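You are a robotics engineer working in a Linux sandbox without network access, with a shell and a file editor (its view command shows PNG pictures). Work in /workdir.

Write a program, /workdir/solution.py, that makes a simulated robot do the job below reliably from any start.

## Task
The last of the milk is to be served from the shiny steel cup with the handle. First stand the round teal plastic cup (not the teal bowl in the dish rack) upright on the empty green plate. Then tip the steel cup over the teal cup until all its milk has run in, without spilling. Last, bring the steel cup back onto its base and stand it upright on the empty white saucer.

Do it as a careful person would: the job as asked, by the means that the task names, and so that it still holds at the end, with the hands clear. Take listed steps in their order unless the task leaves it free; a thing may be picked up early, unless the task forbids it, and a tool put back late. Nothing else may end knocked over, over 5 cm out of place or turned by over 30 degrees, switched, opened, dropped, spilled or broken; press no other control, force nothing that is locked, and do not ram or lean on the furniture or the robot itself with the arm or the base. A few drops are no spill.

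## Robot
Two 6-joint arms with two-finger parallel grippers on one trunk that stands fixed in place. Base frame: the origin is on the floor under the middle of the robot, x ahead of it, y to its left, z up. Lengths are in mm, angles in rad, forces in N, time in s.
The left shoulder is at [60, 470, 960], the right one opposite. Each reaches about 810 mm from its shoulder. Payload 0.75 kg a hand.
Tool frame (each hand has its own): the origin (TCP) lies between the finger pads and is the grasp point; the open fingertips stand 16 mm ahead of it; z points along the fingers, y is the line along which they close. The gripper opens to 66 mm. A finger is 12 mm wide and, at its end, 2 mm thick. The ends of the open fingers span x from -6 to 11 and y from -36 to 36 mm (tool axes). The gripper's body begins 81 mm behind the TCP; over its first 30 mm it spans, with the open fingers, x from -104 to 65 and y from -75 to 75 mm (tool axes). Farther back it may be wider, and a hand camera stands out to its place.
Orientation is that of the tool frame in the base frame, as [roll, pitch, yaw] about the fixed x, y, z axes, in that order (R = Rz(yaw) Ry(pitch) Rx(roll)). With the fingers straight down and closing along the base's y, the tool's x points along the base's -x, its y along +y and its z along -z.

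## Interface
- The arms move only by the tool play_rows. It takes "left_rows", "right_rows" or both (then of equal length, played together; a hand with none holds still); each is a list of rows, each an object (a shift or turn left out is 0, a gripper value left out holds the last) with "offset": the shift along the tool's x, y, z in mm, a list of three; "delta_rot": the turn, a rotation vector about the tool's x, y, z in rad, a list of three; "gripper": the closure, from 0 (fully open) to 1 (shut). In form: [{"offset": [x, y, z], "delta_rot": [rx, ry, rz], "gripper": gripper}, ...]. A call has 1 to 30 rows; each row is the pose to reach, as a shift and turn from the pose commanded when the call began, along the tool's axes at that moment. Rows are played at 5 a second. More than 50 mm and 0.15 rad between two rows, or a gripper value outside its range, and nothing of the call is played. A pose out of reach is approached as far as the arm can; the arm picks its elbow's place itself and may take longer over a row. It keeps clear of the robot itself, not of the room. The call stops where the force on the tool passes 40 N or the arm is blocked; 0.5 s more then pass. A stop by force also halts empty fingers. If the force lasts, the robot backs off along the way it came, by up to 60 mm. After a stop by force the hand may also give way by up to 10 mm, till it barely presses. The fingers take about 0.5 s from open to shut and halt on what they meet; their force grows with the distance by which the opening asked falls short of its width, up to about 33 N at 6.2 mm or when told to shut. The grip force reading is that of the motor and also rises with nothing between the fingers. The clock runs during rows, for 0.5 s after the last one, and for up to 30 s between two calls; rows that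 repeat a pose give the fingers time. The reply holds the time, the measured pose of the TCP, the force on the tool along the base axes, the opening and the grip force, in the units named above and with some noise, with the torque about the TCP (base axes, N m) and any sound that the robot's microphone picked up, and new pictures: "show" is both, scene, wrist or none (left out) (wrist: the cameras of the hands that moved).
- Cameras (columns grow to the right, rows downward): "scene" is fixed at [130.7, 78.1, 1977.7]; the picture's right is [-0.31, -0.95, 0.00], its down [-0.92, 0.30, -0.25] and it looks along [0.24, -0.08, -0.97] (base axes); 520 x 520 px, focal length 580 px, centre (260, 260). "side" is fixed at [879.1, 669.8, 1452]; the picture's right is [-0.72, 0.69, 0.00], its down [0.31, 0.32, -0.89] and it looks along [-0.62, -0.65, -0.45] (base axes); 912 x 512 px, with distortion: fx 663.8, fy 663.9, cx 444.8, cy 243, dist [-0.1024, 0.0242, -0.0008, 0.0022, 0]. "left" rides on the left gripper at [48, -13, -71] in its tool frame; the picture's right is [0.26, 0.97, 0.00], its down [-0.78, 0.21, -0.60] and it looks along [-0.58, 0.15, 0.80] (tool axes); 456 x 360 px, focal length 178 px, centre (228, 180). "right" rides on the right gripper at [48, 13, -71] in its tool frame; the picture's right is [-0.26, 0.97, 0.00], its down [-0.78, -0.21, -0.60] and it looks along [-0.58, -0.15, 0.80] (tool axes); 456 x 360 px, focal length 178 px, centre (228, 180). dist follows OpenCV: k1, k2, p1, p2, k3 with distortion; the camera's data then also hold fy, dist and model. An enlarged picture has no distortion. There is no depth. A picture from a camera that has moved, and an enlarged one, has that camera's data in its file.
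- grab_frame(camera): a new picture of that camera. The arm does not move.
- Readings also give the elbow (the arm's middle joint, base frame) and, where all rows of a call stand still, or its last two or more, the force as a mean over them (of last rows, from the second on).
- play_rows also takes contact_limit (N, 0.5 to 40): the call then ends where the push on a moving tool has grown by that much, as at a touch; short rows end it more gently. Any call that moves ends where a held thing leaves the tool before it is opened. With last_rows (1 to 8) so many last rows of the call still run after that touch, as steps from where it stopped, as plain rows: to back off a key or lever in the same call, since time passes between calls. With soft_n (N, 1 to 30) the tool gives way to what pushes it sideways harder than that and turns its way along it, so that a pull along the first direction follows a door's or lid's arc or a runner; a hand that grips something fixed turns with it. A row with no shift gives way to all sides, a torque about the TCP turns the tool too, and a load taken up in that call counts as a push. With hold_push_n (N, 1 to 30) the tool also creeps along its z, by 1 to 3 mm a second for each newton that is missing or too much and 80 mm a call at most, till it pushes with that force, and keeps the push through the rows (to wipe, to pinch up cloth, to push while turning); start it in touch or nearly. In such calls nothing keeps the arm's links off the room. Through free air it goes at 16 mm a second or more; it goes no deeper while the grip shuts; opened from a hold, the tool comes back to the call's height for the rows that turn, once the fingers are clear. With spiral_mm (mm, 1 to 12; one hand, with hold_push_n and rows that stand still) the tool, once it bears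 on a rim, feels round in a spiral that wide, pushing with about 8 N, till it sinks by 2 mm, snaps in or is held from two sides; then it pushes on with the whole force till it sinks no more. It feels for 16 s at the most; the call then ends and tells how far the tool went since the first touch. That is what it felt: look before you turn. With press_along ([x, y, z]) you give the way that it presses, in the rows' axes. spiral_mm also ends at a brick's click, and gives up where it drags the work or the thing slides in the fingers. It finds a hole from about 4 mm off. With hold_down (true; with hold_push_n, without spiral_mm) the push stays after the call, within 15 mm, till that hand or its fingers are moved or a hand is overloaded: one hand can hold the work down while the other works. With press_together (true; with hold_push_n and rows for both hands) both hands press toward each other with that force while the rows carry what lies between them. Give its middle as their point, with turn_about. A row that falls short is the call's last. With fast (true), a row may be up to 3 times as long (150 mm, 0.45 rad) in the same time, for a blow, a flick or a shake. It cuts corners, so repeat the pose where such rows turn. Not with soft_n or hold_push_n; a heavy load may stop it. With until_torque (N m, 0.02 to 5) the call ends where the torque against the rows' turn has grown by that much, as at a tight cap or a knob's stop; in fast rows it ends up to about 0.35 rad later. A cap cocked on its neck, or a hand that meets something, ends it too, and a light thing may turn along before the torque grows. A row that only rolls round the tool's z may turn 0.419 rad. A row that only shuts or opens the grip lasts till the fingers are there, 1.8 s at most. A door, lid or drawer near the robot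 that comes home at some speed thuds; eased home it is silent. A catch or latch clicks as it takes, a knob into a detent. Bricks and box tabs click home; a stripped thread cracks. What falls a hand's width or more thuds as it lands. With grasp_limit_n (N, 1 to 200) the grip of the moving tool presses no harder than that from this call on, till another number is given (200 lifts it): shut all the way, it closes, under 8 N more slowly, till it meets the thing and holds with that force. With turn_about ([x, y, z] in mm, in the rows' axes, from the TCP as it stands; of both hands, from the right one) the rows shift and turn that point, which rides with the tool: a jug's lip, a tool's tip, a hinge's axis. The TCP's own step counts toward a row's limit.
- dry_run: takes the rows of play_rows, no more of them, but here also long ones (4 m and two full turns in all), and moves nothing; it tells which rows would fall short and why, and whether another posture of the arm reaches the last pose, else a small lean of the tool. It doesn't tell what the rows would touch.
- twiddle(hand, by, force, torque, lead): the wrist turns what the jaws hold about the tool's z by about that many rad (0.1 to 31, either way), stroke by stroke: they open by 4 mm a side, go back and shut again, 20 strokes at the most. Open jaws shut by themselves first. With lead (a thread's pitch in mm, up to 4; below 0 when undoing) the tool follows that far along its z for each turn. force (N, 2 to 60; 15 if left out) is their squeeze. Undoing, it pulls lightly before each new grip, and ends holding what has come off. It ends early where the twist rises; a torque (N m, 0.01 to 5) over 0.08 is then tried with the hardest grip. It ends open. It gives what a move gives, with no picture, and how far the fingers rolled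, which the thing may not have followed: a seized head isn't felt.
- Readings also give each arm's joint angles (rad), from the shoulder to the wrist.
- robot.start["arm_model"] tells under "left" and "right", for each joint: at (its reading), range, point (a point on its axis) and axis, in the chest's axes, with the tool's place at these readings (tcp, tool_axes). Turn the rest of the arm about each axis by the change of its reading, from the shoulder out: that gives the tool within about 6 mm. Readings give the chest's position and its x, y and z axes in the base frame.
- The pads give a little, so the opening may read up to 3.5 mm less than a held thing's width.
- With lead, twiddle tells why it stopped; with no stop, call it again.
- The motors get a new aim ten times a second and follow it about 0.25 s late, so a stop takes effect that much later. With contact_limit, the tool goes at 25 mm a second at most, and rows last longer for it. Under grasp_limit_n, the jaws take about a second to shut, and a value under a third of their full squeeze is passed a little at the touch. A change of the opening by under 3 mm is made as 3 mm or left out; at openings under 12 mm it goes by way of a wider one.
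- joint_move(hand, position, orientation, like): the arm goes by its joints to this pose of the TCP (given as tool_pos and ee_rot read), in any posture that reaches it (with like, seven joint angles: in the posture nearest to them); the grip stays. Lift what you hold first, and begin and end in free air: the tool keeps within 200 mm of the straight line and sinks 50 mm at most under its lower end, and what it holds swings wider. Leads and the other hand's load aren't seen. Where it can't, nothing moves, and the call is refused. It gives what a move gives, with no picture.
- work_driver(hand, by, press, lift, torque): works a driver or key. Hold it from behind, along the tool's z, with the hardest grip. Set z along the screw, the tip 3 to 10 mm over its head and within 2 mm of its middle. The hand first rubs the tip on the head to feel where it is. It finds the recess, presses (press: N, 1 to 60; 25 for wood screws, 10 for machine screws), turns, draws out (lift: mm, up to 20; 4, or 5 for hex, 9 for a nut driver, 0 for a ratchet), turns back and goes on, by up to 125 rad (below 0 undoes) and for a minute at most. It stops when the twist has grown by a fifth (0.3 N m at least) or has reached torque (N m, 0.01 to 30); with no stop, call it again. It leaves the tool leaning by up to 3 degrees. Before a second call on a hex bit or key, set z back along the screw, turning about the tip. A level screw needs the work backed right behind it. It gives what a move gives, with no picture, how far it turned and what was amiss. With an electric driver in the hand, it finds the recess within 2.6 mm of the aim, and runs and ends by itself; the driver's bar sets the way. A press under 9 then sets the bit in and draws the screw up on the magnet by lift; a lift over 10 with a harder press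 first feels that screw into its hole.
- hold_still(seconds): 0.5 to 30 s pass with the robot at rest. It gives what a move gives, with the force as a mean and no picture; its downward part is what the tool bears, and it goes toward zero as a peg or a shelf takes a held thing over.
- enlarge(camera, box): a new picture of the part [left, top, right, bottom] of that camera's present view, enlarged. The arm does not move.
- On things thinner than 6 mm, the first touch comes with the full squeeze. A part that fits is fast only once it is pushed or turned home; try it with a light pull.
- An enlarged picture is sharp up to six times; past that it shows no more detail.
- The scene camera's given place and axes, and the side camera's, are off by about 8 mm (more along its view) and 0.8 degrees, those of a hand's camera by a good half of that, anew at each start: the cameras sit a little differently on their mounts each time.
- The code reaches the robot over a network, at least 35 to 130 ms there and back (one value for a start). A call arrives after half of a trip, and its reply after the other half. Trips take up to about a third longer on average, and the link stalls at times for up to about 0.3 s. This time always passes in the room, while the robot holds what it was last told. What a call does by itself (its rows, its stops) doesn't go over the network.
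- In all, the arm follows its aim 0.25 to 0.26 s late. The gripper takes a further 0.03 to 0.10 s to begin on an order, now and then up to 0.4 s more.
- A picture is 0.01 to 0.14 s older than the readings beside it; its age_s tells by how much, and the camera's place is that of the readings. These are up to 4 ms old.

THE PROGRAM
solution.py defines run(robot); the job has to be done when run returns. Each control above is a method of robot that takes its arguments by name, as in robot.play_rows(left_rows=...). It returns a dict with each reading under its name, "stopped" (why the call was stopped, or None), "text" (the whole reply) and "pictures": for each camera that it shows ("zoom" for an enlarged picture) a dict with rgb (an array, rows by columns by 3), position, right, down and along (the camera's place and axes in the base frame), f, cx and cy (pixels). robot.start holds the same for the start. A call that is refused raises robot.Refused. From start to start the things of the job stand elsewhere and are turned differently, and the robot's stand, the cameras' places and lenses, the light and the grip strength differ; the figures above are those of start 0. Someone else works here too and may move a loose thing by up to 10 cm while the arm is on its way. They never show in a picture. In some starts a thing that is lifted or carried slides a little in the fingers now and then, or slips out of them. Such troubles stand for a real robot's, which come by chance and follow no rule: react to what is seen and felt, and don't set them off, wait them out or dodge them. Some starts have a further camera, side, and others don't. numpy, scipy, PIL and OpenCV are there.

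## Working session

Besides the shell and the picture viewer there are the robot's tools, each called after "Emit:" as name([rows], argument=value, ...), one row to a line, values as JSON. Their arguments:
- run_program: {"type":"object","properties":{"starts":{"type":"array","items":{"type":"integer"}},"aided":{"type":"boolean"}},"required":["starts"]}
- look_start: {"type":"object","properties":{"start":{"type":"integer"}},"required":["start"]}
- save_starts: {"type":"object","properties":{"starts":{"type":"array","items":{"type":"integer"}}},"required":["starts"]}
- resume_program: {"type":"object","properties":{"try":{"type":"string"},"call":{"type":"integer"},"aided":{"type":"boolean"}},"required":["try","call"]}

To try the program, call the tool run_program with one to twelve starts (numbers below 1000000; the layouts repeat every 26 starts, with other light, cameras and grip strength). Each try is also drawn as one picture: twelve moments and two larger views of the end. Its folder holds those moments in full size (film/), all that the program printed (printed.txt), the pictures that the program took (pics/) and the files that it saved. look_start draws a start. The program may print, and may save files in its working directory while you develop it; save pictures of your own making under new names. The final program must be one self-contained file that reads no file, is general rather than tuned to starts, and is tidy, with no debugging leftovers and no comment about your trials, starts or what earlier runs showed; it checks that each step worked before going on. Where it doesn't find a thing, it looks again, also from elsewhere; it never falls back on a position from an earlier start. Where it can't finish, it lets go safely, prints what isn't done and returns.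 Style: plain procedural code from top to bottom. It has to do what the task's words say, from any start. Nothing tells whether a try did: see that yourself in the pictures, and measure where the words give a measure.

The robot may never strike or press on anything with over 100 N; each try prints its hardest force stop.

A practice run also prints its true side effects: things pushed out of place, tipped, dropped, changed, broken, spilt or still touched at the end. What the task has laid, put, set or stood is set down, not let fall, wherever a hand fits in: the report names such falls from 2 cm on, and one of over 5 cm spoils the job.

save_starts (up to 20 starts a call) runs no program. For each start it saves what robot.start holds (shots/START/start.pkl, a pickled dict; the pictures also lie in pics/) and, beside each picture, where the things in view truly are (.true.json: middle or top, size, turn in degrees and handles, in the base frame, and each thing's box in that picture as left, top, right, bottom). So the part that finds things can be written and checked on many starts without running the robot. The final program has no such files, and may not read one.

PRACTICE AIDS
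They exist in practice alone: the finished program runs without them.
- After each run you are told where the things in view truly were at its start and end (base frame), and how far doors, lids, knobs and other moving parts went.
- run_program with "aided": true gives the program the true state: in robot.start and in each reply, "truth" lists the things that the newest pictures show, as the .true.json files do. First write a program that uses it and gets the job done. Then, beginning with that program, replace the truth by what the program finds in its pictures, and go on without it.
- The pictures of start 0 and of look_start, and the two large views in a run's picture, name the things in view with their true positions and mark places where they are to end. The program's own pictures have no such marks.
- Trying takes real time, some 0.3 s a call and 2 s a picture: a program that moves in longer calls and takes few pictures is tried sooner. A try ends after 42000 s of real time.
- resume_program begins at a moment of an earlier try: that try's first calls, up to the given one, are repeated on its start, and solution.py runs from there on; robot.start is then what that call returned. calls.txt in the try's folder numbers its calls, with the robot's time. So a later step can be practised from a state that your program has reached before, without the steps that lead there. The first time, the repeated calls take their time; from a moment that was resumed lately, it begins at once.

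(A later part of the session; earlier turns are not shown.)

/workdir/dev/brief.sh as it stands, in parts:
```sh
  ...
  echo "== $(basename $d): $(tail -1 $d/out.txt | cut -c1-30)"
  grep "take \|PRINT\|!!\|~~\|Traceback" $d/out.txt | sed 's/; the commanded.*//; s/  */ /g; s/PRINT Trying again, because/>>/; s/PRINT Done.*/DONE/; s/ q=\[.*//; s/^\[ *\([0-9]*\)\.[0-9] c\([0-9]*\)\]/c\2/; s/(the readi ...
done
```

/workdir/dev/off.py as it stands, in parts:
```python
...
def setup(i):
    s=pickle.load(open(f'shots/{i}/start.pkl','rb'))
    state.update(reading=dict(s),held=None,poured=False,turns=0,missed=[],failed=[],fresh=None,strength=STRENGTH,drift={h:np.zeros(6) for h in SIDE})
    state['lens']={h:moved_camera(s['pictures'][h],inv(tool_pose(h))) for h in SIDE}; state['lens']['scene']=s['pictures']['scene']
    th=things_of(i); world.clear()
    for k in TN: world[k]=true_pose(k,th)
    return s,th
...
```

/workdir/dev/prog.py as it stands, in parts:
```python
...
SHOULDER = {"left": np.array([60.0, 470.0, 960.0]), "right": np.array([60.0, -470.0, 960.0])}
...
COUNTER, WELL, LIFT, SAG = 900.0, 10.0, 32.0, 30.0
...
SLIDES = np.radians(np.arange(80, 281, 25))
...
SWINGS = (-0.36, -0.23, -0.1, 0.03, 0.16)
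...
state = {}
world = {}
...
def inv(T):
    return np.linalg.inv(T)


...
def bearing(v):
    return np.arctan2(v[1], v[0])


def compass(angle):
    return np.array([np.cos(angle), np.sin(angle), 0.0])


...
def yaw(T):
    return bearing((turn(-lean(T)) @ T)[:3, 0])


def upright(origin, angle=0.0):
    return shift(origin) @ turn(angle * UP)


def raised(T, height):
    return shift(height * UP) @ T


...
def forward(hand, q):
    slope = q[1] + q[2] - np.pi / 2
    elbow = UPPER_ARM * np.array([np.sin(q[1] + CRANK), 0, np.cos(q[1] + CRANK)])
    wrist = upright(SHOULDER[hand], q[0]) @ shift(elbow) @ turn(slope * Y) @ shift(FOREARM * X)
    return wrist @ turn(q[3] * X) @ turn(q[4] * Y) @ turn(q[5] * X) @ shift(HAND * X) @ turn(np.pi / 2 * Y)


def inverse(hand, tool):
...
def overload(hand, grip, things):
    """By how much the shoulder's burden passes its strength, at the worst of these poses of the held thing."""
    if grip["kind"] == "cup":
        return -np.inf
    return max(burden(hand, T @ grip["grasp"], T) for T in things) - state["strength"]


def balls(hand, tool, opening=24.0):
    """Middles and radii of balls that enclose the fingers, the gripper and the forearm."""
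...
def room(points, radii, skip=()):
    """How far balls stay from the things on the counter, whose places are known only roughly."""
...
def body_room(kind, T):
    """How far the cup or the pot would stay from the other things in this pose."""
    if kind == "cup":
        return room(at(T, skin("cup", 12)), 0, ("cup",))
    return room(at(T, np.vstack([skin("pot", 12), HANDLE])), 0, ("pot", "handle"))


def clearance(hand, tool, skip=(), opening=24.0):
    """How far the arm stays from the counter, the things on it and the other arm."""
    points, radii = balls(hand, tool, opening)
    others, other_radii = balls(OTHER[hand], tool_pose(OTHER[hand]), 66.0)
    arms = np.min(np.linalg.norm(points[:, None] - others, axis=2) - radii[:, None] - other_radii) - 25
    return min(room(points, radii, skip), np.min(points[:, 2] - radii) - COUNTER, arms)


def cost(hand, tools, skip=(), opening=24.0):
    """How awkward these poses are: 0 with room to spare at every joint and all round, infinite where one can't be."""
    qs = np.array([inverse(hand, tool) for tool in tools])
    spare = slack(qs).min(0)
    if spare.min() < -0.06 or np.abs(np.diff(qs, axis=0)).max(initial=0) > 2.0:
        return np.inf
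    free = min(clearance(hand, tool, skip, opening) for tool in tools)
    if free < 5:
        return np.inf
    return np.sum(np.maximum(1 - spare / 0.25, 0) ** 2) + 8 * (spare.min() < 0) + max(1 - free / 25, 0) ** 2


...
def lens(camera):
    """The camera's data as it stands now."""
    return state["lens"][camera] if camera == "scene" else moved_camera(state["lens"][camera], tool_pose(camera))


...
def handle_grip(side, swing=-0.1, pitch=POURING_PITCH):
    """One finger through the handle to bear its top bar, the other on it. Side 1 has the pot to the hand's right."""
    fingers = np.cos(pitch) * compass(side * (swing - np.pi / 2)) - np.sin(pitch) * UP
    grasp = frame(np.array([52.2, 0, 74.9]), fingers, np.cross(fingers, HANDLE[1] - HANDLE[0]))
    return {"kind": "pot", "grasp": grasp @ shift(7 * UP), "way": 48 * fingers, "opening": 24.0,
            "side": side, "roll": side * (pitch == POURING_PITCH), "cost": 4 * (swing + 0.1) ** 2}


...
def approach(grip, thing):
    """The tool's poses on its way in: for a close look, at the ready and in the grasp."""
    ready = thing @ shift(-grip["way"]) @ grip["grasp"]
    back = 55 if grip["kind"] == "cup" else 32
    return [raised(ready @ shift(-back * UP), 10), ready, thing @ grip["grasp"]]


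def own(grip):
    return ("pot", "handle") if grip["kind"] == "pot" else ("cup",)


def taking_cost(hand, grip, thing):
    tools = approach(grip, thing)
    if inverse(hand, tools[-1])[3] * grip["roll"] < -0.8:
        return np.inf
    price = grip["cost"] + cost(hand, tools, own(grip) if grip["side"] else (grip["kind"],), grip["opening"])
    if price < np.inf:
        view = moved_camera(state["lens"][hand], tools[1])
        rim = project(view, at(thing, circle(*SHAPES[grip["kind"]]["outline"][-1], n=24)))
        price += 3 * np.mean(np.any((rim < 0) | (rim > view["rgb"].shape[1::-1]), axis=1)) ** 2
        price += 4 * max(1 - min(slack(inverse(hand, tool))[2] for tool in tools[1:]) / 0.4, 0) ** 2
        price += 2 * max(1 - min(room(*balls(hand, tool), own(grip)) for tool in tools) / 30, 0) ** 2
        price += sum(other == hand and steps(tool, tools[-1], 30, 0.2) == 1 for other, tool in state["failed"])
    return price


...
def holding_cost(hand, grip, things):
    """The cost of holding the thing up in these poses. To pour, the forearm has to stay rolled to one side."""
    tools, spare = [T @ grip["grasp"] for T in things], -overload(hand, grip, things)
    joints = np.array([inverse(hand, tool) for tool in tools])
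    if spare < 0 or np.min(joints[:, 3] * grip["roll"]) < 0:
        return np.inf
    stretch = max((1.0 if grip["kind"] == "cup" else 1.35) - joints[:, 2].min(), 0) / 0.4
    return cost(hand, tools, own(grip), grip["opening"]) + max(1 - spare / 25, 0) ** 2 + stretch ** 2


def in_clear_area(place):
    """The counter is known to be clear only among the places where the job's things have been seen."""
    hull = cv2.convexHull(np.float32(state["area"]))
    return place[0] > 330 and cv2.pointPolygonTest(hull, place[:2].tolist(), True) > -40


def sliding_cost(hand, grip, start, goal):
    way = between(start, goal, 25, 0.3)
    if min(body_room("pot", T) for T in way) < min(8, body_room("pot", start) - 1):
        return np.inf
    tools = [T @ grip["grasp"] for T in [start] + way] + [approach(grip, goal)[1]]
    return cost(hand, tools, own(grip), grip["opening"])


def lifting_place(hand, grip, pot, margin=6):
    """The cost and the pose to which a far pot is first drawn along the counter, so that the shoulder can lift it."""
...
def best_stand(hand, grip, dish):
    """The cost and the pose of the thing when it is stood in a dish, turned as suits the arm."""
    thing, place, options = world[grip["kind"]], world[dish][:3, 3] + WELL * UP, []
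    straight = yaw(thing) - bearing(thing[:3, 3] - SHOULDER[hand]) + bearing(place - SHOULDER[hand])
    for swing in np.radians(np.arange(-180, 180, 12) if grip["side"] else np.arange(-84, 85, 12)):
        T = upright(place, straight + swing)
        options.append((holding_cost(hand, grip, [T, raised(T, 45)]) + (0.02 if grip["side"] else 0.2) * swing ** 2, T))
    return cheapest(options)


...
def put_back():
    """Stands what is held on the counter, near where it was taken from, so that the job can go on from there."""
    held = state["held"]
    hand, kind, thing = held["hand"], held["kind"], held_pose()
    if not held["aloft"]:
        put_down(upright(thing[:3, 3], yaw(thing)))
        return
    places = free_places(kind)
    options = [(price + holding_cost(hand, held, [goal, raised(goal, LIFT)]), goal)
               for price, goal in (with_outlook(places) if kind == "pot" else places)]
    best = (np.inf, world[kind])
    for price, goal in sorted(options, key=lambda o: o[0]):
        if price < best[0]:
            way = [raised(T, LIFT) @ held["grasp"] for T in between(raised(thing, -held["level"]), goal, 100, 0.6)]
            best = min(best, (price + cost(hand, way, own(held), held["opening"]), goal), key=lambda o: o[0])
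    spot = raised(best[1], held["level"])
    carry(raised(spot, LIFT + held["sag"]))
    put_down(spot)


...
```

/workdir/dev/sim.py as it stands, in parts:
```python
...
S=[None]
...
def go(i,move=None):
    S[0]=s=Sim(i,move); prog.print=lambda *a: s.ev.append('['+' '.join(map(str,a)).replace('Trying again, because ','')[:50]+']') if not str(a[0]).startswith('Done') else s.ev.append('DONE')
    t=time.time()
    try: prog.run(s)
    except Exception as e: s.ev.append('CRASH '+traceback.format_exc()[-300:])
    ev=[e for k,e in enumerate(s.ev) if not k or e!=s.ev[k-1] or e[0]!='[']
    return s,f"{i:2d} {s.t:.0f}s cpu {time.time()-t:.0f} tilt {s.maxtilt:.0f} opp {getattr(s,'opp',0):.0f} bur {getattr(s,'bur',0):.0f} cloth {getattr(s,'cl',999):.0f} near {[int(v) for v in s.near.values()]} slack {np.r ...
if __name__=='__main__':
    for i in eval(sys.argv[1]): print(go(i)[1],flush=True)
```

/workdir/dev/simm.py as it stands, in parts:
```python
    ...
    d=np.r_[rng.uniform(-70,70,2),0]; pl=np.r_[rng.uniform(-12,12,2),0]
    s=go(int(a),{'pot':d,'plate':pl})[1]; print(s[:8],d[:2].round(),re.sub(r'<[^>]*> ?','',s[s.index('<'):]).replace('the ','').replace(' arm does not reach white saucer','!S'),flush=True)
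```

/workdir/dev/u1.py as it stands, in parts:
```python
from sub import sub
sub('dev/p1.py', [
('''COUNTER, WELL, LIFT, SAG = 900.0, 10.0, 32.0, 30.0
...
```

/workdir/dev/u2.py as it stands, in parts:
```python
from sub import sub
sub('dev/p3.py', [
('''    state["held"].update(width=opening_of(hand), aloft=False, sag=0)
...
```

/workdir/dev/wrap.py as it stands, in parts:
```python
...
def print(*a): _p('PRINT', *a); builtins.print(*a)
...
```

Emit:
run_program(starts=[260022,260023,178,179,204,205], aided=true)

```text
start 260022: the program ran to its end; ended at 338 s after 221 calls; force stops 0; side effects: none; picture: runs/090_start260022/film.png
truly, at the start (base frame, mm): plastic cup middle [642.0, -126.0, 925.0], turned -164.0 degrees; bread plate middle [440.0, -105.0, 911.0], turned 30.0 degrees; milk pot middle [597.0, 123.0, 942.0], turned -127.0 degrees; saucer middle [327.0, 133.0, 911.0], turned 171.0 degrees; wiping cloth middle [564.0, 350.0, 901.0], its own corners [[516.0, 451.0, 901.0], [514.0, 253.0, 901.0], [519.0, 250.0, 903.0], [517.0, 449.0, 904.0]], 53% lying open; strawberry middle [625.0, 514.0, 917.0], turned -91.0 degrees; fruit dish middle [640.0, 510.0, 921.0], turned -90.0 degrees; pestle middle [620.0, 680.0, 970.0], turned -90.0 degrees; strawberry middle [657.0, 510.0, 920.0], turned -90.0 degrees; milk jug middle [657.0, 340.0, 960.0], turned 0.0 degrees
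truly, at the end (base frame, mm): plastic cup middle [443.0, -102.0, 934.0], turned -158.0 degrees; bread plate middle [440.0, -105.0, 911.0], turned 30.0 degrees; milk pot middle [314.0, 131.0, 951.0], turned 14.0 degrees; saucer middle [327.0, 133.0, 911.0], turned 171.0 degrees; wiping cloth middle [564.0, 350.0, 901.0], its own corners [[516.0, 451.0, 901.0], [514.0, 253.0, 901.0], [519.0, 250.0, 903.0], [517.0, 449.0, 904.0]], 53% lying open; strawberry middle [625.0, 514.0, 917.0], turned -91.0 degrees; fruit dish middle [640.0, 510.0, 921.0], turned -90.0 degrees; pestle middle [620.0, 680.0, 970.0], turned -90.0 degrees; strawberry middle [657.0, 510.0, 920.0], turned -90.0 degrees; milk jug middle [657.0, 340.0, 960.0], turned 0.0 degrees
truly, parts that move: blender dial turns from 0 (shut) to 120 (open) degrees: 0 at the start, 0 to 0 on the way, 0 at the end
Trying again, because the teal cup is not where it was
Done: the milk is in the teal cup on the green plate, and the steel cup stands on the saucer.

start 260023: the program ran to its end; ended at 342 s after 222 calls; force stops 0; side effects: none; picture: runs/090_start260023/film.png
truly, at the start (base frame, mm): plastic cup middle [607.0, -231.0, 925.0], turned -178.0 degrees; bread plate middle [398.0, -133.0, 911.0], turned -3.0 degrees; milk pot middle [587.0, 43.0, 942.0], turned -1.0 degrees; saucer middle [356.0, 215.0, 911.0], turned 172.0 degrees
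truly, at the end (base frame, mm): plastic cup middle [398.0, -133.0, 934.0], turned -147.0 degrees; bread plate middle [398.0, -133.0, 911.0], turned -3.0 degrees; milk pot middle [338.0, 216.0, 951.0], turned -18.0 degrees; saucer middle [356.0, 215.0, 911.0], turned 172.0 degrees; wiping cloth middle [614.0, 300.0, 901.0], its own corners [[566.0, 401.0, 901.0], [564.0, 203.0, 901.0], [569.0, 200.0, 903.0], [567.0, 399.0, 904.0]], 53% lying open; strawberry middle [675.0, 464.0, 917.0], turned -91.0 degrees
Trying again, because the right arm does not reach the white saucer
Done: the milk is in the teal cup on the green plate, and the steel cup stands on the saucer.

start 178: the program ran to its end; ended at 642 s after 453 calls; force stops 0; side effects: none; picture: runs/090_start178/film.png
truly, at the start (base frame, mm): plastic cup middle [642.0, -126.0, 925.0], turned -164.0 degrees; bread plate middle [440.0, -105.0, 911.0], turned 30.0 degrees; milk pot middle [597.0, 123.0, 942.0], turned -127.0 degrees; saucer middle [327.0, 133.0, 911.0], turned 171.0 degrees; wiping cloth middle [564.0, 350.0, 901.0], its own corners [[516.0, 451.0, 901.0], [514.0, 253.0, 901.0], [519.0, 250.0, 903.0], [517.0, 449.0, 904.0]], 53% lying open; strawberry middle [625.0, 514.0, 917.0], turned -91.0 degrees; fruit dish middle [640.0, 510.0, 921.0], turned -90.0 degrees; pestle middle [620.0, 680.0, 970.0], turned -90.0 degrees; strawberry middle [657.0, 510.0, 920.0], turned -90.0 degrees; milk jug middle [657.0, 340.0, 960.0], turned 0.0 degrees
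truly, at the end (base frame, mm): plastic cup middle [441.0, -105.0, 934.0], turned -146.0 degrees; bread plate middle [440.0, -105.0, 911.0], turned 30.0 degrees; milk pot middle [332.0, 122.0, 951.0], turned 101.0 degrees; saucer middle [327.0, 133.0, 911.0], turned 171.0 degrees; wiping cloth middle [564.0, 350.0, 901.0], its own corners [[516.0, 451.0, 901.0], [514.0, 253.0, 901.0], [519.0, 250.0, 903.0], [517.0, 449.0, 904.0]], 53% lying open; strawberry middle [625.0, 514.0, 917.0], turned -91.0 degrees; fruit dish middle [640.0, 510.0, 921.0], turned -90.0 degrees; pestle middle [620.0, 680.0, 970.0], turned -90.0 degrees; strawberry middle [657.0, 510.0, 920.0], turned -90.0 degrees; milk jug middle [657.0, 340.0, 960.0], turned 0.0 degrees
truly, parts that move: blender dial turns from 0 (shut) to 120 (open) degrees: 0 at the start, 0 to 0 on the way, 0 at the end; cutlery unit top drawer slides from 0 (shut) to 576 (open) mm: 0 at the start, 0 to 0 on the way, 0 at the end
Trying again, because the steel cup has slid in the fingers
Trying again, because the steel cup stands too far away to be lifted
Trying again, because the steel cup stands too far away to be lifted
Trying again, because the steel cup stands too far away to be lifted
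Trying again, because the right arm does not reach
Trying again, because the steel cup stands too far away to be lifted
Done: the milk is in the teal cup on the green plate, and the steel cup stands on the saucer.

start 179: the program ran to its end; ended at 350 s after 236 calls; force stops 0; side effects: none; picture: runs/090_start179/film.png
truly, at the start (base frame, mm): plastic cup middle [607.0, -231.0, 925.0], turned -178.0 degrees; bread plate middle [398.0, -133.0, 911.0], turned -3.0 degrees; milk pot middle [587.0, 43.0, 942.0], turned -1.0 degrees; saucer middle [356.0, 215.0, 911.0], turned 172.0 degrees
truly, at the end (base frame, mm): plastic cup middle [397.0, -141.0, 934.0], turned -157.0 degrees; bread plate middle [398.0, -133.0, 911.0], turned -3.0 degrees; milk pot middle [337.0, 214.0, 951.0], turned -20.0 degrees; saucer middle [356.0, 215.0, 911.0], turned 172.0 degrees; wiping cloth middle [614.0, 300.0, 901.0], its own corners [[566.0, 401.0, 901.0], [564.0, 203.0, 901.0], [569.0, 200.0, 903.0], [567.0, 399.0, 904.0]], 53% lying open
Trying again, because the right arm does not reach the white saucer
Done: the milk is in the teal cup on the green plate, and the steel cup stands on the saucer.

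start 204: the program ran to its end; ended at 376 s after 253 calls; force stops 0; side effects: none; picture: runs/090_start204/film.png
truly, at the start (base frame, mm): plastic cup middle [642.0, -126.0, 925.0], turned -164.0 degrees; bread plate middle [440.0, -105.0, 911.0], turned 30.0 degrees; milk pot middle [597.0, 123.0, 942.0], turned -127.0 degrees; saucer middle [327.0, 133.0, 911.0], turned 171.0 degrees; wiping cloth middle [564.0, 350.0, 901.0], its own corners [[516.0, 451.0, 901.0], [514.0, 253.0, 901.0], [519.0, 250.0, 903.0], [517.0, 449.0, 904.0]], 53% lying open; strawberry middle [625.0, 514.0, 917.0], turned -91.0 degrees; fruit dish middle [640.0, 510.0, 921.0], turned -90.0 degrees; pestle middle [620.0, 680.0, 970.0], turned -90.0 degrees; strawberry middle [657.0, 510.0, 920.0], turned -90.0 degrees; milk jug middle [657.0, 340.0, 960.0], turned 0.0 degrees
truly, at the end (base frame, mm): plastic cup middle [443.0, -108.0, 934.0], turned -148.0 degrees; bread plate middle [440.0, -105.0, 911.0], turned 30.0 degrees; milk pot middle [340.0, 123.0, 951.0], turned 123.0 degrees; saucer middle [327.0, 133.0, 911.0], turned 171.0 degrees; wiping cloth middle [564.0, 350.0, 901.0], its own corners [[516.0, 451.0, 901.0], [514.0, 253.0, 901.0], [519.0, 250.0, 903.0], [517.0, 449.0, 904.0]], 53% lying open; strawberry middle [625.0, 514.0, 917.0], turned -91.0 degrees; fruit dish middle [640.0, 510.0, 921.0], turned -90.0 degrees; pestle middle [620.0, 680.0, 970.0], turned -90.0 degrees; strawberry middle [657.0, 510.0, 920.0], turned -90.0 degrees; milk jug middle [657.0, 340.0, 960.0], turned 0.0 degrees
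truly, parts that move: blender dial turns from 0 (shut) to 120 (open) degrees: 0 at the start, 0 to 0 on the way, 0 at the end; cutlery unit top drawer slides from 0 (shut) to 576 (open) mm: 0 at the start, 0 to 0 on the way, 0 at the end
Done: the milk is in the teal cup on the green plate, and the steel cup stands on the saucer.

start 205: the program ran to its end; ended at 363 s after 244 calls; force stops 0; side effects: none; picture: runs/090_start205/film.png
truly, at the start (base frame, mm): plastic cup middle [607.0, -231.0, 925.0], turned -178.0 degrees; bread plate middle [398.0, -133.0, 911.0], turned -3.0 degrees; milk pot middle [587.0, 43.0, 942.0], turned -1.0 degrees; saucer middle [356.0, 215.0, 911.0], turned 172.0 degrees
truly, at the end (base frame, mm): plastic cup middle [387.0, -152.0, 934.0], turned -167.0 degrees; bread plate middle [398.0, -133.0, 911.0], turned -3.0 degrees; milk pot middle [341.0, 218.0, 951.0], turned -28.0 degrees; saucer middle [356.0, 215.0, 911.0], turned 172.0 degrees; wiping cloth middle [614.0, 300.0, 901.0], its own corners [[566.0, 401.0, 901.0], [564.0, 202.0, 901.0], [569.0, 200.0, 903.0], [567.0, 399.0, 904.0]], 53% lying open
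Trying again, because the teal cup is not where it was
Trying again, because the right arm does not reach the white saucer
Done: the milk is in the teal cup on the green plate, and the steel cup stands on the saucer.
```

```bash
cd /workdir && grep "PRINT\|take \|slide \|-> opening\|put_down\|~~" runs/090_start178/out.txt | sed 's/  */ /g; s/PRINT Trying again, because/>>/' | cut -c1-150; echo; grep "#.* cup \|put_down\|tip \|PRINT" runs/090_start205/out.txt | sed 's/  */ /g; s/lean \[[^]]*\]//; s/moved \[[^]]*\]//' | cut -c1-130 | sed -n 8,42p
```

```text
[ 17.4 c20] take right cup side=0 q=[ 28.5 41.3 57.9 22.1 44.2 -51.3]
[ 40.5 c32] -> opening 6.3 level -13.6 grasp off [2.2 0.8 1.5]
[ 67.4 c52] put_down [ 435.2 -109.4 893.1] yaw -42 lean [0. 0.]
[ 89.7 c70] take left pot side=1 q=[-23.9 42.9 50.8 -27. 53.3 112.1]
[ 118.8 c87] -> opening 4.8 level 6.6 grasp off [1.5 1.4 0.3]
[ 118.8 c87] slide [508.1 99.1 900. ] yaw 161 lean [0. 0.]
[ 129.5 c89] >> the steel cup has slid in the fingers
[ 130.4 c90] put_down [507.4 97.4 904.5] yaw 161 lean [0. 0.]
[ 151.4 c111] take left pot side=-1 q=[-31. 26.1 80. -42.5 59.7 -0.5]
[ 178.7 c129] -> opening 4.8 level 11.1 grasp off [-1.2 1.3 1.9]
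[ 178.7 c129] slide [470.1 71.4 900. ] yaw -93 lean [0. 0.]
[ 188.8 c131] put_down [469.4 69.5 909.2] yaw -93 lean [0. 0.]
[ 214.3 c157] take right pot side=-1 q=[ 63.9 43.4 65.9 -77.9 63.5 22.5]
[ 241.4 c172] -> opening 5.2 level 12.1 grasp off [-0.4 1.2 1.8]
[ 241.4 c172] >> the steel cup stands too far away to be lifted
[ 242.6 c173] put_down [479.8 66.6 912. ] yaw -105 lean [0. 0.]
[ 263.3 c193] take right pot side=-1 q=[ 63.6 41.7 69.1 -79.6 60. 26. ]
[ 288.8 c208] -> opening 5.2 level 11.7 grasp off [-0.1 3. 1.4]
[ 288.8 c208] >> the steel cup stands too far away to be lifted
[ 289.9 c209] put_down [483.5 67.9 911.7] yaw -108 lean [0. 0.]
[ 309.9 c228] take right pot side=-1 q=[ 64. 43.7 65.3 -77.9 63.2 24.6]
[ 333.2 c240] -> opening 5.2 level 11.8 grasp off [0.2 2.8 0.4]
[ 333.2 c240] >> the steel cup stands too far away to be lifted
[ 334.3 c241] put_down [486.5 68.3 911.8] yaw -111 lean [0. 0.]
[ 354.4 c260] take right pot side=-1 q=[ 65.1 53.7 46.2 -72.6 78. 16.3]
[ 367.9 c264] >> the right arm does not reach
[ 376.2 c270] take right pot side=-1 q=[ 63.7 42.5 67.7 -79.1 60.4 28.1]
[ 399.0 c283] -> opening 5.5 level 11.3 grasp off [0. 3.3 1.1]
[ 399.0 c283] >> the steel cup stands too far away to be lifted
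[ 400.1 c284] put_down [489.9 68.5 911.3] yaw -114 lean [0. 0.]
[ 419.8 c303] take left pot side=-1 q=[ -55.4 36.5 62.3 31.7 51.3 -132.2]
[ 458.3 c327] -> opening 5.5 level -4.6 grasp off [-1.5 4.8 -9. ]
[ 458.3 c327] slide [453.7 50.3 900. ] yaw -101 lean [0. 0.]
[ 460.9 c328] put_down [453.2 49.7 896.4] yaw -100 lean [0. 0.]
[ 482.6 c350] take right pot side=-1 q=[ 65.6 36.2 79.3 -82.1 59.9 31.5]
[ 504.7 c362] -> opening 5.2 level 12.7 grasp off [-0.8 1.7 1.4]
[ 608.6 c427] put_down [332.6 149.6 914.1] yaw -77 lean [0. 0.]
[ 639.7 c453] PRINT Done: the milk is in the teal cup on the green plate, and the steel cup stands on the saucer.

[ 52.7 c38] #14 closer_look right cup 0.75 [ 658.6 -265. 889.9] yaw -1   true [ 665. -264.] foot 900.0 yaw -177 tilt 0
[ 56.3 c41] #15 closer_look right cup 0.79 [ 657.8 -267.6 893.6] yaw -1   true [ 665. -264.] foot 900.0 yaw -177 tilt 0
[ 57.9 c43] #16 closer_look right cup 0.83 [ 657.4 -266.5 897. ] yaw -2   true [ 665. -264.] foot 900.0 yaw -177 tilt 0
[ 59.2 c45] #17 closer_look right cup 0.81 [ 657.1 -266.2 897.8] yaw -3   true [ 665. -264.] foot 900.0 yaw -177 tilt 0
[ 83.9 c58] #18 guide left cup 0.87 [ 372.4 -128.3 962.9] yaw 37   true [ 381. -132.] foot 949.0 yaw -143 tilt 5
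[ 88.8 c62] #20 guide left cup 0.81 [ 389.3 -129. 930.2] yaw 42   true [ 398. -134.] foot 921.0 yaw -143 tilt 1
[ 88.8 c63] put_down [ 401.4 -146.8 908.4] yaw -31 
[ 100.3 c73] #22 stand_on left cup 0.90 [ 395.8 -131.5 914.6] yaw -29   true [ 406. -129.] foot 909.0 yaw -143 tilt 0
[ 109.9 c78] #25 find scene cup 0.92 [ 397. -140.3 908.1] yaw -36   true [ 406. -129.] foot 909.0 yaw -143 tilt 0
[ 184.4 c121] #35 guide left cup 0.95 [ 394.1 -126.8 914.2] yaw 18   true [ 406. -129.] foot 909.0 yaw -143 tilt 0
[ 184.4 c121] tip to (52, 24)
[ 188.3 c124] #37 still_there left cup 0.95 [ 394.8 -126.9 914.7] yaw 18   true [ 406. -129.] foot 909.0 yaw -143 tilt 0
[ 190.2 c125] tip to (58, 12)
[ 192.0 c128] #39 still_there left cup 0.93 [ 394.7 -126.1 915.3] yaw 18   true [ 406. -129.] foot 909.0 yaw -143 tilt 0
[ 194.7 c130] tip to (66, 8)
[ 196.8 c133] #41 still_there left cup 0.92 [ 394.6 -127.2 914.8] yaw 18   true [ 406. -129.] foot 909.0 yaw -143 tilt 0
[ 198.5 c134] tip to (86, 7)
[ 201.4 c137] #43 still_there left cup 0.72 [ 394.1 -128.4 914.7] yaw 18   true [ 406. -129.] foot 909.0 yaw -143 tilt 0
[ 201.4 c137] tip to (102, 8)
[ 204.9 c140] #45 still_there left cup 0.66 [ 394.6 -126.4 915.5] yaw 18   true [ 406. -129.] foot 909.0 yaw -143 tilt 0
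[ 204.9 c140] tip to (121, 18)
[ 208.9 c143] #47 still_there left cup 0.54 [ 395.2 -125.8 915.2] yaw 18   true [ 406. -129.] foot 909.0 yaw -143 tilt 0
[ 214.9 c145] tip to (np.float64(121.19901803182384), 30)
[ 216.3 c146] tip to (50, 50)
[ 224.9 c148] PRINT Trying again, because the right arm does not reach the white saucer
[ 237.1 c152] put_down [541.8 14.8 905.7] yaw 176 
[ 263.3 c179] #50 find scene cup 0.60 [ 376.3 -160.9 917.6] yaw 33   true [ 387. -152.] foot 909.0 yaw -167 tilt 0
[ 330.4 c218] put_down [358.6 204.1 920.9] yaw 150 
[ 359.9 c242] #65 find scene cup 0.58 [ 377.7 -163.9 913.2] yaw 37   true [ 387. -152.] foot 909.0 yaw -167 tilt 0
[ 359.9 c244] PRINT Done: the milk is in the teal cup on the green plate, and the steel cup stands on the saucer.
```

```bash
cd /workdir && awk '/c143\]/,/c179\]/' runs/090_start205/out.txt | grep -v "right 1 \|#4[6-9]" | sed 's/  */ /g; s/aloft.*//' | cut -c1-150; ls runs/090_start205/film
```

```text
[ 208.9 c143] -> place [ 416.3 -130.5 918.2] held [ 373.8 -90.2 1054.9] yaw 135 lean [80.8 90. ]
[ 214.9 c145] tip to (np.float64(121.19901803182384), 30)
[ 216.3 c146] right 4 [ 445.6 -144.8 1070.2] F [ -0.2 0.7 -14.7] o 3.9 q [ 21.3 11.7 114.1 113.3 62.9 73.2] BUR 295 tilt 121 
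[ 216.3 c146] tip to (50, 50)
[ 220.4 c147] right 18 [ 364.5 -98.1 1134.7] F [ 3.8 1.5 -10.8] o 3.5 q [ 36.7 -5.7 105. 63.8 40.4 61. ] BUR 249 tilt 51 
[ 220.4 c147] stand_on saucer
[ 224.9 c148] left 19 [ 297.9 472.1 1160.2] F [ 9.5 -1.1 7.7] o 65.9 q [ -1.5 -33.5 103.4 1.2 89. -1.4] 
[ 224.9 c148] PRINT Trying again, because the right arm does not reach the white saucer
[ 224.9 c148] clear_hands 
[ 225.8 c149] shut 3.5
[ 225.8 c149] right 2 [ 364.1 -97.7 1137.9] F [ 5.3 3.2 -7.9] o 3.5 q [ 36.9 -5.9 104.8 63.7 40.2 61. ] BUR 248 tilt 50 
[ 225.8 c149] carry [541.8 14.8 937.7] yaw 176 lean [0. 0.]
[ 225.8 c149] lift [ 340.8 -95.3 1052.4] yaw 156 lean [21.2 45.5]
[ 225.8 c149] -> LIFTED tilt 50 foot 118 opening 3.5
[ 225.8 c149] lift [ 341.2 -95.6 1052.3] yaw 156 lean [20.9 45.3]
[ 225.8 c149] -> LIFTED tilt 50 foot 118 opening 3.5
[ 225.8 c149] lift [ 341. -95.6 1052.5] yaw 155 lean [20.7 45.3]
[ 225.8 c149] -> LIFTED tilt 50 foot 118 opening 3.5
[ 232.1 c150] right 16 [ 491.8 27.5 1050.9] F [-16.1 -13.8 -4.8] o 3.5 q [40.5 30.4 70.3 62.1 33.7 61.3] BUR 425 tilt 48 
[ 235.9 c151] right 16 [ 489.7 30.1 1021.5] F [2.2 1.3 2.7] o 3.5 q [40.9 31.7 74.7 72.4 30.6 6.4] BUR 431 tilt 8 
[ 237.1 c152] right 3 [ 491.1 26.7 1008.9] F [-1.5 -0.7 1.1] o 3.5 q [40.3 32.4 75.9 75.4 31. -5.6] BUR 433 tilt 0 
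[ 237.1 c152] -> [541.2 15. 936.7] yaw 176 lean [0.1 0.5] opening 3.5
[ 237.1 c152] put_down [541.8 14.8 905.7] yaw 176 lean [0. 0.]
[ 238.3 c153] right 3 [492.2 26.8 998.1] F [2.1 1.7 3.8] o 3.5 q [40.3 33.2 76.8 78.2 30.4 -9.6] BUR 434 tilt 0 
[ 248.4 c166] let_go [545.1 16.2 899.9] yaw 176 lean [ 0.2 -1. ]
[ 249.5 c167] right 2 [494.8 26.7 970.6] F [6.2 3.7 3.5] o 16.8 q [ 40.3 35.5 78.6 86.3 29.4 -19.2] 
[ 251.7 c169] right 4 [484.4 6.8 985.4] F [16.4 13.2 -4.6] o 16.8 q [ 39. 30.7 84. 86.8 31.2 -20.8] 
[ 252.8 c170] right 2 [484.9 6.2 986.3] F [10.8 10.4 -5. ] o 25.7 q [ 38.9 30.6 84.1 87.2 31.2 -21.3] 
[ 253.8 c171] right 2 [483.4 -5.2 986.6] F [14.6 13.8 -6.4] o 25.7 q [ 38.1 29.1 86.7 88.6 31.7 -22.9] 
[ 255.6 c172] right 6 [474.6 -31.3 998.7] F [15.2 12.6 -3.6] o 25.7 q [ 36.1 24.2 92.3 88.5 33.5 -23.7] 
[ 256.7 c173] shut 0.0
[ 256.7 c173] right 2 [474.5 -31.9 998.6] F [13. 10. -5.4] o 0.0 q [ 36. 24.1 92.4 88.2 33.7 -23.3] 
[ 258.3 c174] right 5 [ 467.5 -41.1 1051.6] F [10.2 7.5 -4.3] o 0.0 q [ 35.6 18.1 93.6 88.2 34.1 -23.6] 
[ 259.6 c175] right 2 [ 467.3 -41.1 1052.9] F [11.8 9.5 -4.4] o 65.5 q [ 35.6 18. 93.6 88.5 34.1 -24. ] 
[ 263.3 c176] right 15 [ 299.1 -469.4 1162. ] F [9.1 1.9 7.6] o 65.5 q [ -0.6 -33.4 103.1 0.9 88.8 -0.6] 
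[ 263.3 c179] #50 find scene cup 0.60 [ 376.3 -160.9 917.6] yaw 33 lean [0.7 0.8] moved [-21.4 -19.3 7.6] true [ 387. -152.] foot 909.0 yaw -167 tilt 
00_0s.png
01_20s.png
02_28s.png
03_56s.png
04_84s.png
05_100s.png
06_134s.png
07_158s.png
08_198s.png
09_248s.png
10_294s.png
11_363s.png
```

```bash
cd /workdir && export OMP_NUM_THREADS=1 PYTHONPATH=$PYTHONPATH:dev && python3 - <<'E'
from off import *
import prog
np.set_printoptions(precision=1,suppress=True)
setup(23)
for name,c in (('believed',(397,-140)),('true',(406,-129)),('in the arm frame',(416,-130))):
    world['cup']=upright([*c,910]); out=[]
    for q in ([40.3,35.5,78.6,86.3,29.4,-19.2],[39,30.7,84,86.8,31.2,-20.8],[38.1,29.1,86.7,88.6,31.7,-22.9],[36.1,24.2,92.3,88.5,33.5,-23.7],[35.6,18.1,93.6,88.2,34.1,-23.6]):
        T=forward('right',np.radians(q)); out.append(round(room(*balls('right',T),('pot','handle','plate','saucer'))))
    print(name,out,T[:3,3])
E
cat > dev/simr.py <<'E'
from sim import *
import sim,re
_lg=prog.let_go; _f=prog.follow; M=[None]
def _follow(h,path):
    path=list(path)
    if M[0] is not None:
        for q in path: M[0].append(room(*balls(h,forward(h,q)),('pot','handle','saucer')))
    _f(h,path)
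def _let():
    side=state['held']['side']; M[0]=[] if side else None
    _lg()
    if M[0]: S[0].ev.append('out%.0f'%min(M[0]))
    M[0]=None
prog.follow=_follow; prog.let_go=_let
def show(i,move=None):
    s=go(i,move)[1]; print(s[:8],re.sub(r'<[^>]*> ?','',s[s.index('<'):]).replace('the ','').replace(' arm does not reach white saucer','!S'),flush=True)
if __name__=='__main__':
    for i in eval(sys.argv[1]): show(i)
E
(timeout 560 python3 dev/simr.py "range(0,26,2)" > /tmp/e0.txt 2>&1 &  timeout 560 python3 dev/simr.py "range(1,26,2)" > /tmp/e1.txt 2>&1; wait); sort -n /tmp/e0.txt /tmp/e1.txt | tee /tmp/before.txt | cut -c1-140
```

```text
believed [13, -1, -6, 2, 48] [ 467.6  -40.3 1051.1]
true [-1, -10, -11, 2, 48] [ 467.6  -40.3 1051.1]
in the arm frame [-8, -11, -11, 2, 48] [ 467.6  -40.3 1051.1]
 0 225s  r:cup l:potH pull2(2,84) out120 l:potH out133 DONE
 1 217s  r:cup l:pot(136,84) l:potH out183 DONE
 2 211s  r:cup l:pot(92,-48) r:potH out116 DONE
 3 213s  r:cup r:potH pull2(2,24) out104 r:potH out106 DONE
 4 181s  r:cup r:potH pull15 out131 DONE
 5 215s  r:cup l:potH pull44(44,-84) out141 l:potH out154 DONE
 6 184s  r:cup l:potH out120 DONE
 7 219s  r:cup r:pot(136,84) r:potH out108 DONE
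 8 221s  r:cup r:pot(201,120) r:potH out110 DONE
 9 180s  r:cup r:potH out55 DONE
10 246s  r:cup r:potH [right!S](2,12) out16 l:potH out318 DONE
11 220s  r:cup l:potH pull47(47,-36) out100 l:potH out176 DONE
12 219s  r:cup l:pot(45,84) l:potH out142 DONE
13 217s  r:cup l:pot(92,96) l:potH out105 DONE
14 180s  r:cup l:potH out144 DONE
15 184s  r:cup l:potH out229 DONE
16 220s  r:cup r:pot(48,-72) r:potH out162 DONE
17 183s  r:cup r:potH pull15 out101 DONE
18 191s  r:cup l:potH out270 DONE
19 324s  r:cup r:potH pull47(47,-48) out114 r:potH [right!S](89,-48) out71 l:potH pull45(45,-48) out75 l:potH out303 DONE
20 216s  r:cup l:pot(47,96) r:potH out61 DONE
21 227s  r:cup r:pot(202,-120) r:potH out197 DONE
22 225s  r:cup l:potH pull91(91,120) out91 r:potH pull60 out62 DONE
23 245s  r:cup r:potH pull60 [right!S](68,9) out14 l:potH out265 DONE
24 222s  r:cup l:potH pull3(3,60) out181 l:potH out157 DONE
25 325s  r:cup r:potH pull2(2,-48) out128 r:potH [right!S](90,-48) out81 l:potH pull1(1,-48) out114 l:potH out362 DONE
```

```bash
cd /workdir && export OMP_NUM_THREADS=1 PYTHONPATH=$PYTHONPATH:dev && grep "find scene\|closer_look right pot" runs/090_start178/out.txt | awk '/c15[0-9]\]|c16[0-9]\]|c19[0-3]\]/' | sed 's/  */ /g; s/lean \[[^]]*\]//; s/moved \[[^]]*\]//' | cut -c1-130; grep "right .* F " runs/090_start178/out.txt | awk '/c17[1-3]\]/' | sed 's/  */ /g'| cut -c1-150
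python3 - <<'E'
from off import *
import prog
np.set_printoptions(precision=1,suppress=True)
setup(22)
world['cup']=upright([441,-105,910]); state['area']=[T[:2,3] for T in world.values()]+[np.array([642,-126.])]
for xy,yw in (((470,60),-100),((480,67),-105),((486,68),-111)):
  pot=world['pot']=upright([*xy,900],np.radians(yw))
  for sw in SWINGS[:-1]:
    g=handle_grip(-1,sw); h='right'
    r=[lifting_place(h,g,pot,m) for m in (6,-8)]
    print(xy,sw,np.degrees(inverse(h,pot@g['grasp'])),'over %.0f'%overload(h,g,[pot]),'take %.1f'%taking_cost(h,g,pot),[(round(float(p),1),None if T is None else (T[:2,3]-pot[:2,3]).round()) for p,T in r],'clear %.0f'%clearance(h,pot@g['grasp'],own(g)), 'body %.0f'%body_room('pot',pot))
E
```

```text
[ 214.3 c154] #38 find scene plate 0.99 [ 455.8 -114.1 892.6] yaw 0   true [ 440. -105.] foot 900.0 yaw 30 tilt 0
[ 214.3 c155] #39 find scene saucer 0.95 [342.4 124.5 892.7] yaw 0   true [327. 133.] foot 900.0 yaw 171 tilt 0
[ 214.3 c156] #40 find scene cup 0.94 [ 454.9 -113.8 908. ] yaw -5   true [ 441. -105.] foot 909.0 yaw -146 tilt 0
[ 214.3 c157] #41 find scene pot 0.67 [495.2 49.6 882.2] yaw -100   true [472.8 57.8] foot 900.0 yaw -99 tilt 0
[ 222.1 c159] #42 closer_look right pot 0.69 [484.1 47.3 886.4] yaw -105   true [472.8 57.8] foot 900.0 yaw -99 tilt 0
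[ 226.4 c161] #43 closer_look right pot 0.71 [491. 69.4 916.6] yaw -103   true [472.8 57.8] foot 900.0 yaw -99 tilt 0
[ 229.8 c164] #44 closer_look right pot 0.78 [489.2 69.2 915.3] yaw -103   true [472.8 57.8] foot 900.0 yaw -99 tilt 0
[ 235.3 c167] #45 closer_look right pot 0.70 [484. 69.3 913.6] yaw -104   true [472.8 57.8] foot 900.0 yaw -99 tilt 0
[ 236.8 c169] #46 closer_look right pot 0.70 [483.8 69. 914.3] yaw -104   true [472.8 57.8] foot 900.0 yaw -99 tilt 0
[ 263.3 c190] #47 find scene plate 0.99 [ 455.9 -114.1 892.4] yaw 0   true [ 440. -105.] foot 900.0 yaw 30 tilt 0
[ 263.3 c191] #48 find scene saucer 0.95 [342.4 124.4 892.7] yaw 0   true [327. 133.] foot 900.0 yaw 171 tilt 0
[ 263.3 c192] #49 find scene cup 0.94 [ 456. -113.8 905.7] yaw -8   true [ 441. -105.] foot 909.0 yaw -146 tilt 0
[ 263.3 c193] #50 find scene pot 0.67 [499.1 50.3 881.6] yaw -104   true [477.4 58.5] foot 900.0 yaw -104 tilt 0
[ 240.3 c171] right 4 [474.1 15.2 986.7] F [-3.2 -4.9 3.4] o 23.3 q [ 66.4 49.3 54.2 -77.8 71.5 21.8] 
[ 241.4 c172] right 2 [474.6 15.5 983.1] F [-3.8 -8.2 0.9] o 5.2 q [ 66.4 49.7 54.2 -77.9 71.4 22. ] 
[ 242.6 c173] right 2 [474.6 15.5 983.1] F [-4.3 -8.4 1.5] o 5.2 q [ 66.4 49.7 54.2 -77.9 71.4 22. ] BUR 468 tilt 0 aloft 0 poured 0
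(470, 60) -0.36 [ 63.5  36.3  79.1 -86.4  49.1  32.8] over -30 take 2.0 [(0.4, array([0., 0.])), (0.4, array([0., 0.]))] clear 7 body 12
(470, 60) -0.23 [ 65.   40.1  72.1 -81.1  57.6  27.1] over -19 take 0.6 [(0.0, array([0., 0.])), (0.0, array([0., 0.]))] clear 16 body 12
(470, 60) -0.1 [ 66.   44.7  63.5 -76.8  66.2  21.9] over -7 take 0.3 [(0.0, array([0., 0.])), (0.0, array([0., 0.]))] clear 19 body 12
(470, 60) 0.03 [ 66.7  50.3  52.7 -73.6  75.   16.3] over 7 take 1.0 [(0.4, array([-10., -11.])), (0.3, array([0., 0.]))] clear 13 body 12
(480, 67) -0.36 [ 64.4  40.7  71.  -81.6  54.8  28.9] over -14 take 0.8 [(0.1, array([0., 0.])), (0.1, array([0., 0.]))] clear 16 body 13
(480, 67) -0.23 [ 65.5  45.2  62.5 -77.2  63.5  23.2] over -2 take 0.6 [(0.2, array([-10., -11.])), (0.1, array([0., 0.]))] clear 17 body 13
(480, 67) -0.1 [ 66.3  50.9  51.7 -73.9  72.5  17.4] over 11 take 1.1 [(0.7, array([-19., -23.])), (0.5, array([-10., -11.]))] clear 11 body 13
(480, 67) 0.03 [ 66.7  58.9  36.1 -71.6  82.2  10. ] over 25 take 4.5 [(1.6, array([-41., -19.])), (1.5, array([-19., -23.]))] clear 8 body 13
(486, 68) -0.36 [ 65.4  44.9  63.1 -77.7  62.   26. ] over -2 take 0.9 [(0.3, array([-10., -11.])), (0.1, array([0., 0.]))] clear 16 body 14
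(486, 68) -0.23 [ 66.2  50.4  52.6 -74.2  71.   20. ] over 11 take 1.2 [(0.7, array([-19., -23.])), (0.5, array([-10., -11.]))] clear 11 body 14
(486, 68) -0.1 [ 66.7  58.1  37.6 -71.7  80.6  12.7] over 25 take 3.7 [(1.5, array([-41., -19.])), (1.3, array([-19., -23.]))] clear 8 body 14
(486, 68) 0.03 [ 66.9  71.1  12.  -71.2  91.9   0.7] over 39 take inf [(inf, None), (inf, None)] clear 7 body 14
```

```bash
cd /workdir && export OMP_NUM_THREADS=1 PYTHONPATH=$PYTHONPATH:dev && python3 - <<'E'
from off import *
import prog
np.set_printoptions(precision=1,suppress=True)
setup(22)
def fix(p,z):
    ray=np.array(p)+[0,0,12]-lens('scene')['position']; return np.array(p)+ray*(905-p[2])/ray[2]
world['plate']=upright([*fix([455.8,-114.1,892.6],0)[:2],900]); world['saucer']=upright([*fix([342.4,124.5,892.7],0)[:2],900]); world['cup']=upright([455,-114,910])
state['area']=[T[:2,3] for T in world.values()]+[np.array([642,-126.]),np.array([610,115.])]
tool=forward('right',np.radians([66.4,49.7,54.2,-77.9,71.4,22.])); P=upright([479.8,66.6,912],np.radians(-105))
g=dict(handle_grip(-1),grasp=inv(P)@tool); pot=world['pot']=raised(P,-12.1); h='right'
print(tool[:3,3],overload(h,g,[pot]),[lifting_place(h,g,pot,m)[0] for m in (6,-8)],'clear',clearance(h,pot@g['grasp'],own(g)),'body',body_room('pot',pot))
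for k in ('cup','plate','saucer'): print(k,room(*balls(h,pot@g['grasp']),[o for o in ('pot','handle','cup','plate','saucer') if o!=k]))
for far in (15,30,45):
  for way in SLIDES[4:]:
    place=pot[:3,3]+far*compass(way); goal=upright(place,yaw(pot)+bearing(place-SHOULDER[h])-bearing(pot[:3,3]-SHOULDER[h]))
    print(far,round(np.degrees(way)),'over %.0f body %.0f clear %.0f ready %.0f'%(overload(h,g,[goal]),body_room('pot',goal),clearance(h,goal@g['grasp'],own(g)),clearance(h,approach(g,goal)[1],own(g))),in_clear_area(place),sliding_cost(h,g,pot,goal))
E
```

```text
[474.5  15.9 982.3] 8.947598384888238 [inf, inf] clear -1.2008962250971464 body 17.29490981421379
cup 47.37446892309906
plate 32.60602484241401
saucer -1.2008962250971464
15 180 over 1 body 17 clear -1 ready 14 True inf
15 205 over -3 body 13 clear -1 ready 14 True inf
15 230 over -4 body 11 clear 1 ready 15 True inf
15 255 over -3 body 11 clear 2 ready 15 True inf
15 280 over 0 body 11 clear 3 ready 14 True inf
30 180 over -7 body 4 clear -1 ready 15 True inf
30 205 over -14 body 11 clear 2 ready 17 True inf
30 230 over -17 body 11 clear 6 ready 19 True inf
30 255 over -15 body 11 clear 10 ready 19 True inf
30 280 over -8 body 11 clear 11 ready 17 True inf
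45 180 over -14 body -9 clear -1 ready 18 True inf
45 205 over -25 body 4 clear 6 ready 24 True inf
45 230 over -30 body 8 clear 15 ready 27 True inf
45 255 over -26 body -1 clear 13 ready 26 True inf
45 280 over -16 body 1 clear 13 ready 22 True inf
```

```bash
cd /workdir && export OMP_NUM_THREADS=1 PYTHONPATH=$PYTHONPATH:dev && python3 - <<'E'
def sub(f,pairs):
    p=open(f).read()
    for old,new in pairs:
        assert p.count(old)==1,old
        p=p.replace(old,new)
    open(f,'w').write(p)
sub('dev/p1.py',[('def cost(hand, tools, skip=(), opening=24.0):','def cost(hand, tools, skip=(), opening=24.0, least=5.0):'),
 ('    if free < 5:\n','    if free < least:\n')])
sub('dev/p3.py',[
('''def taking_cost(hand, grip, thing):
''','''def grazing_cost(hand, grip, thing):
    """The way into the handle and out of it is low, and the teal cup's place is known only roughly."""
    if not grip["side"]:
        return 0.0
    gap = min(room(*balls(hand, tool), ("pot", "handle", "plate", "saucer")) for tool in approach(grip, thing))
    return 10 * max(1 - gap / 40, 0) ** 2


def taking_cost(hand, grip, thing):
'''),
('''        price += sum(other == hand and steps''','''        price += grazing_cost(hand, grip, thing)
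        price += sum(other == hand and steps'''),
('''def in_clear_area(place):
''','''def standing_cost(hand, grip, thing):
    """The cost of lowering what is held to this pose and leaving it there."""
    price = holding_cost(hand, grip, [thing, raised(thing, 45)])
    return price + grazing_cost(hand, grip, thing) if price < np.inf else price


def in_clear_area(place):
'''),
('''def sliding_cost(hand, grip, start, goal):
    way =''','''def sliding_cost(hand, grip, start, goal):
    """The cost of moving the pot along the counter. What is already close to something may not come closer."""
    way ='''),
('''    return cost(hand, tools, own(grip), grip["opening"])


def lifting_place''','''    least = min(5, clearance(hand, tools[0], own(grip), grip["opening"]) - 1)
    return cost(hand, tools, own(grip), grip["opening"], least) + grazing_cost(hand, grip, goal)


def lifting_place'''),
('''        options.append((holding_cost(hand, grip, [T, raised(T, 45)]) + (0.02 if grip["side"] else 0.2) * swing ** 2, T))''',
 '''        options.append((standing_cost(hand, grip, T) + (0.02 if grip["side"] else 0.2) * swing ** 2, T))'''),
('''    options = [(price + holding_cost(hand, held, [goal, raised(goal, LIFT)]), goal)
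''','''    options = [(price + standing_cost(hand, held, goal), goal)
'''),
])
E
cat dev/p1.py dev/p2.py dev/p3.py > dev/prog.py
(timeout 560 python3 dev/simr.py "range(0,26,2)" > /tmp/e0.txt 2>&1 &  timeout 560 python3 dev/simr.py "range(1,26,2)" > /tmp/e1.txt 2>&1; wait); sort -n /tmp/e0.txt /tmp/e1.txt > /tmp/after.txt; diff /tmp/before.txt /tmp/after.txt | cut -c1-200
```

```text
3,4c3,4
<  2 211s  r:cup l:pot(92,-48) r:potH out116 DONE
<  3 213s  r:cup r:potH pull2(2,24) out104 r:potH out106 DONE
---
>  2 211s  r:cup l:pot(92,-48) r:potH out124 DONE
>  3 214s  r:cup r:potH pull2(2,36) out105 r:potH out111 DONE
8,9c8,9
<  7 219s  r:cup r:pot(136,84) r:potH out108 DONE
<  8 221s  r:cup r:pot(201,120) r:potH out110 DONE
---
>  7 217s  r:cup r:pot(136,84) r:potH out99 DONE
>  8 223s  r:cup r:pot(201,120) r:potH out115 DONE
11c11
< 10 246s  r:cup r:potH [right!S](2,12) out16 l:potH out318 DONE
---
> 10 287s  r:cup l:potH pull2(2,60) out98 r:potH [right!S](1,-12) out29 l:potH out318 DONE
17c17
< 16 220s  r:cup r:pot(48,-72) r:potH out162 DONE
---
> 16 218s  r:cup r:pot(92,-60) r:potH out153 DONE
23,24c23,24
< 22 225s  r:cup l:potH pull91(91,120) out91 r:potH pull60 out62 DONE
< 23 245s  r:cup r:potH pull60 [right!S](68,9) out14 l:potH out265 DONE
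---
> 22 252s  r:cup l:pot(91,-108) l:pot(44,-12) r:potH pull15 out87 DONE
> 23 289s  r:cup r:potH pull135(135,-0) out47 r:potH [right!S](44,12) out34 l:potH pull60 out262 DONE
```

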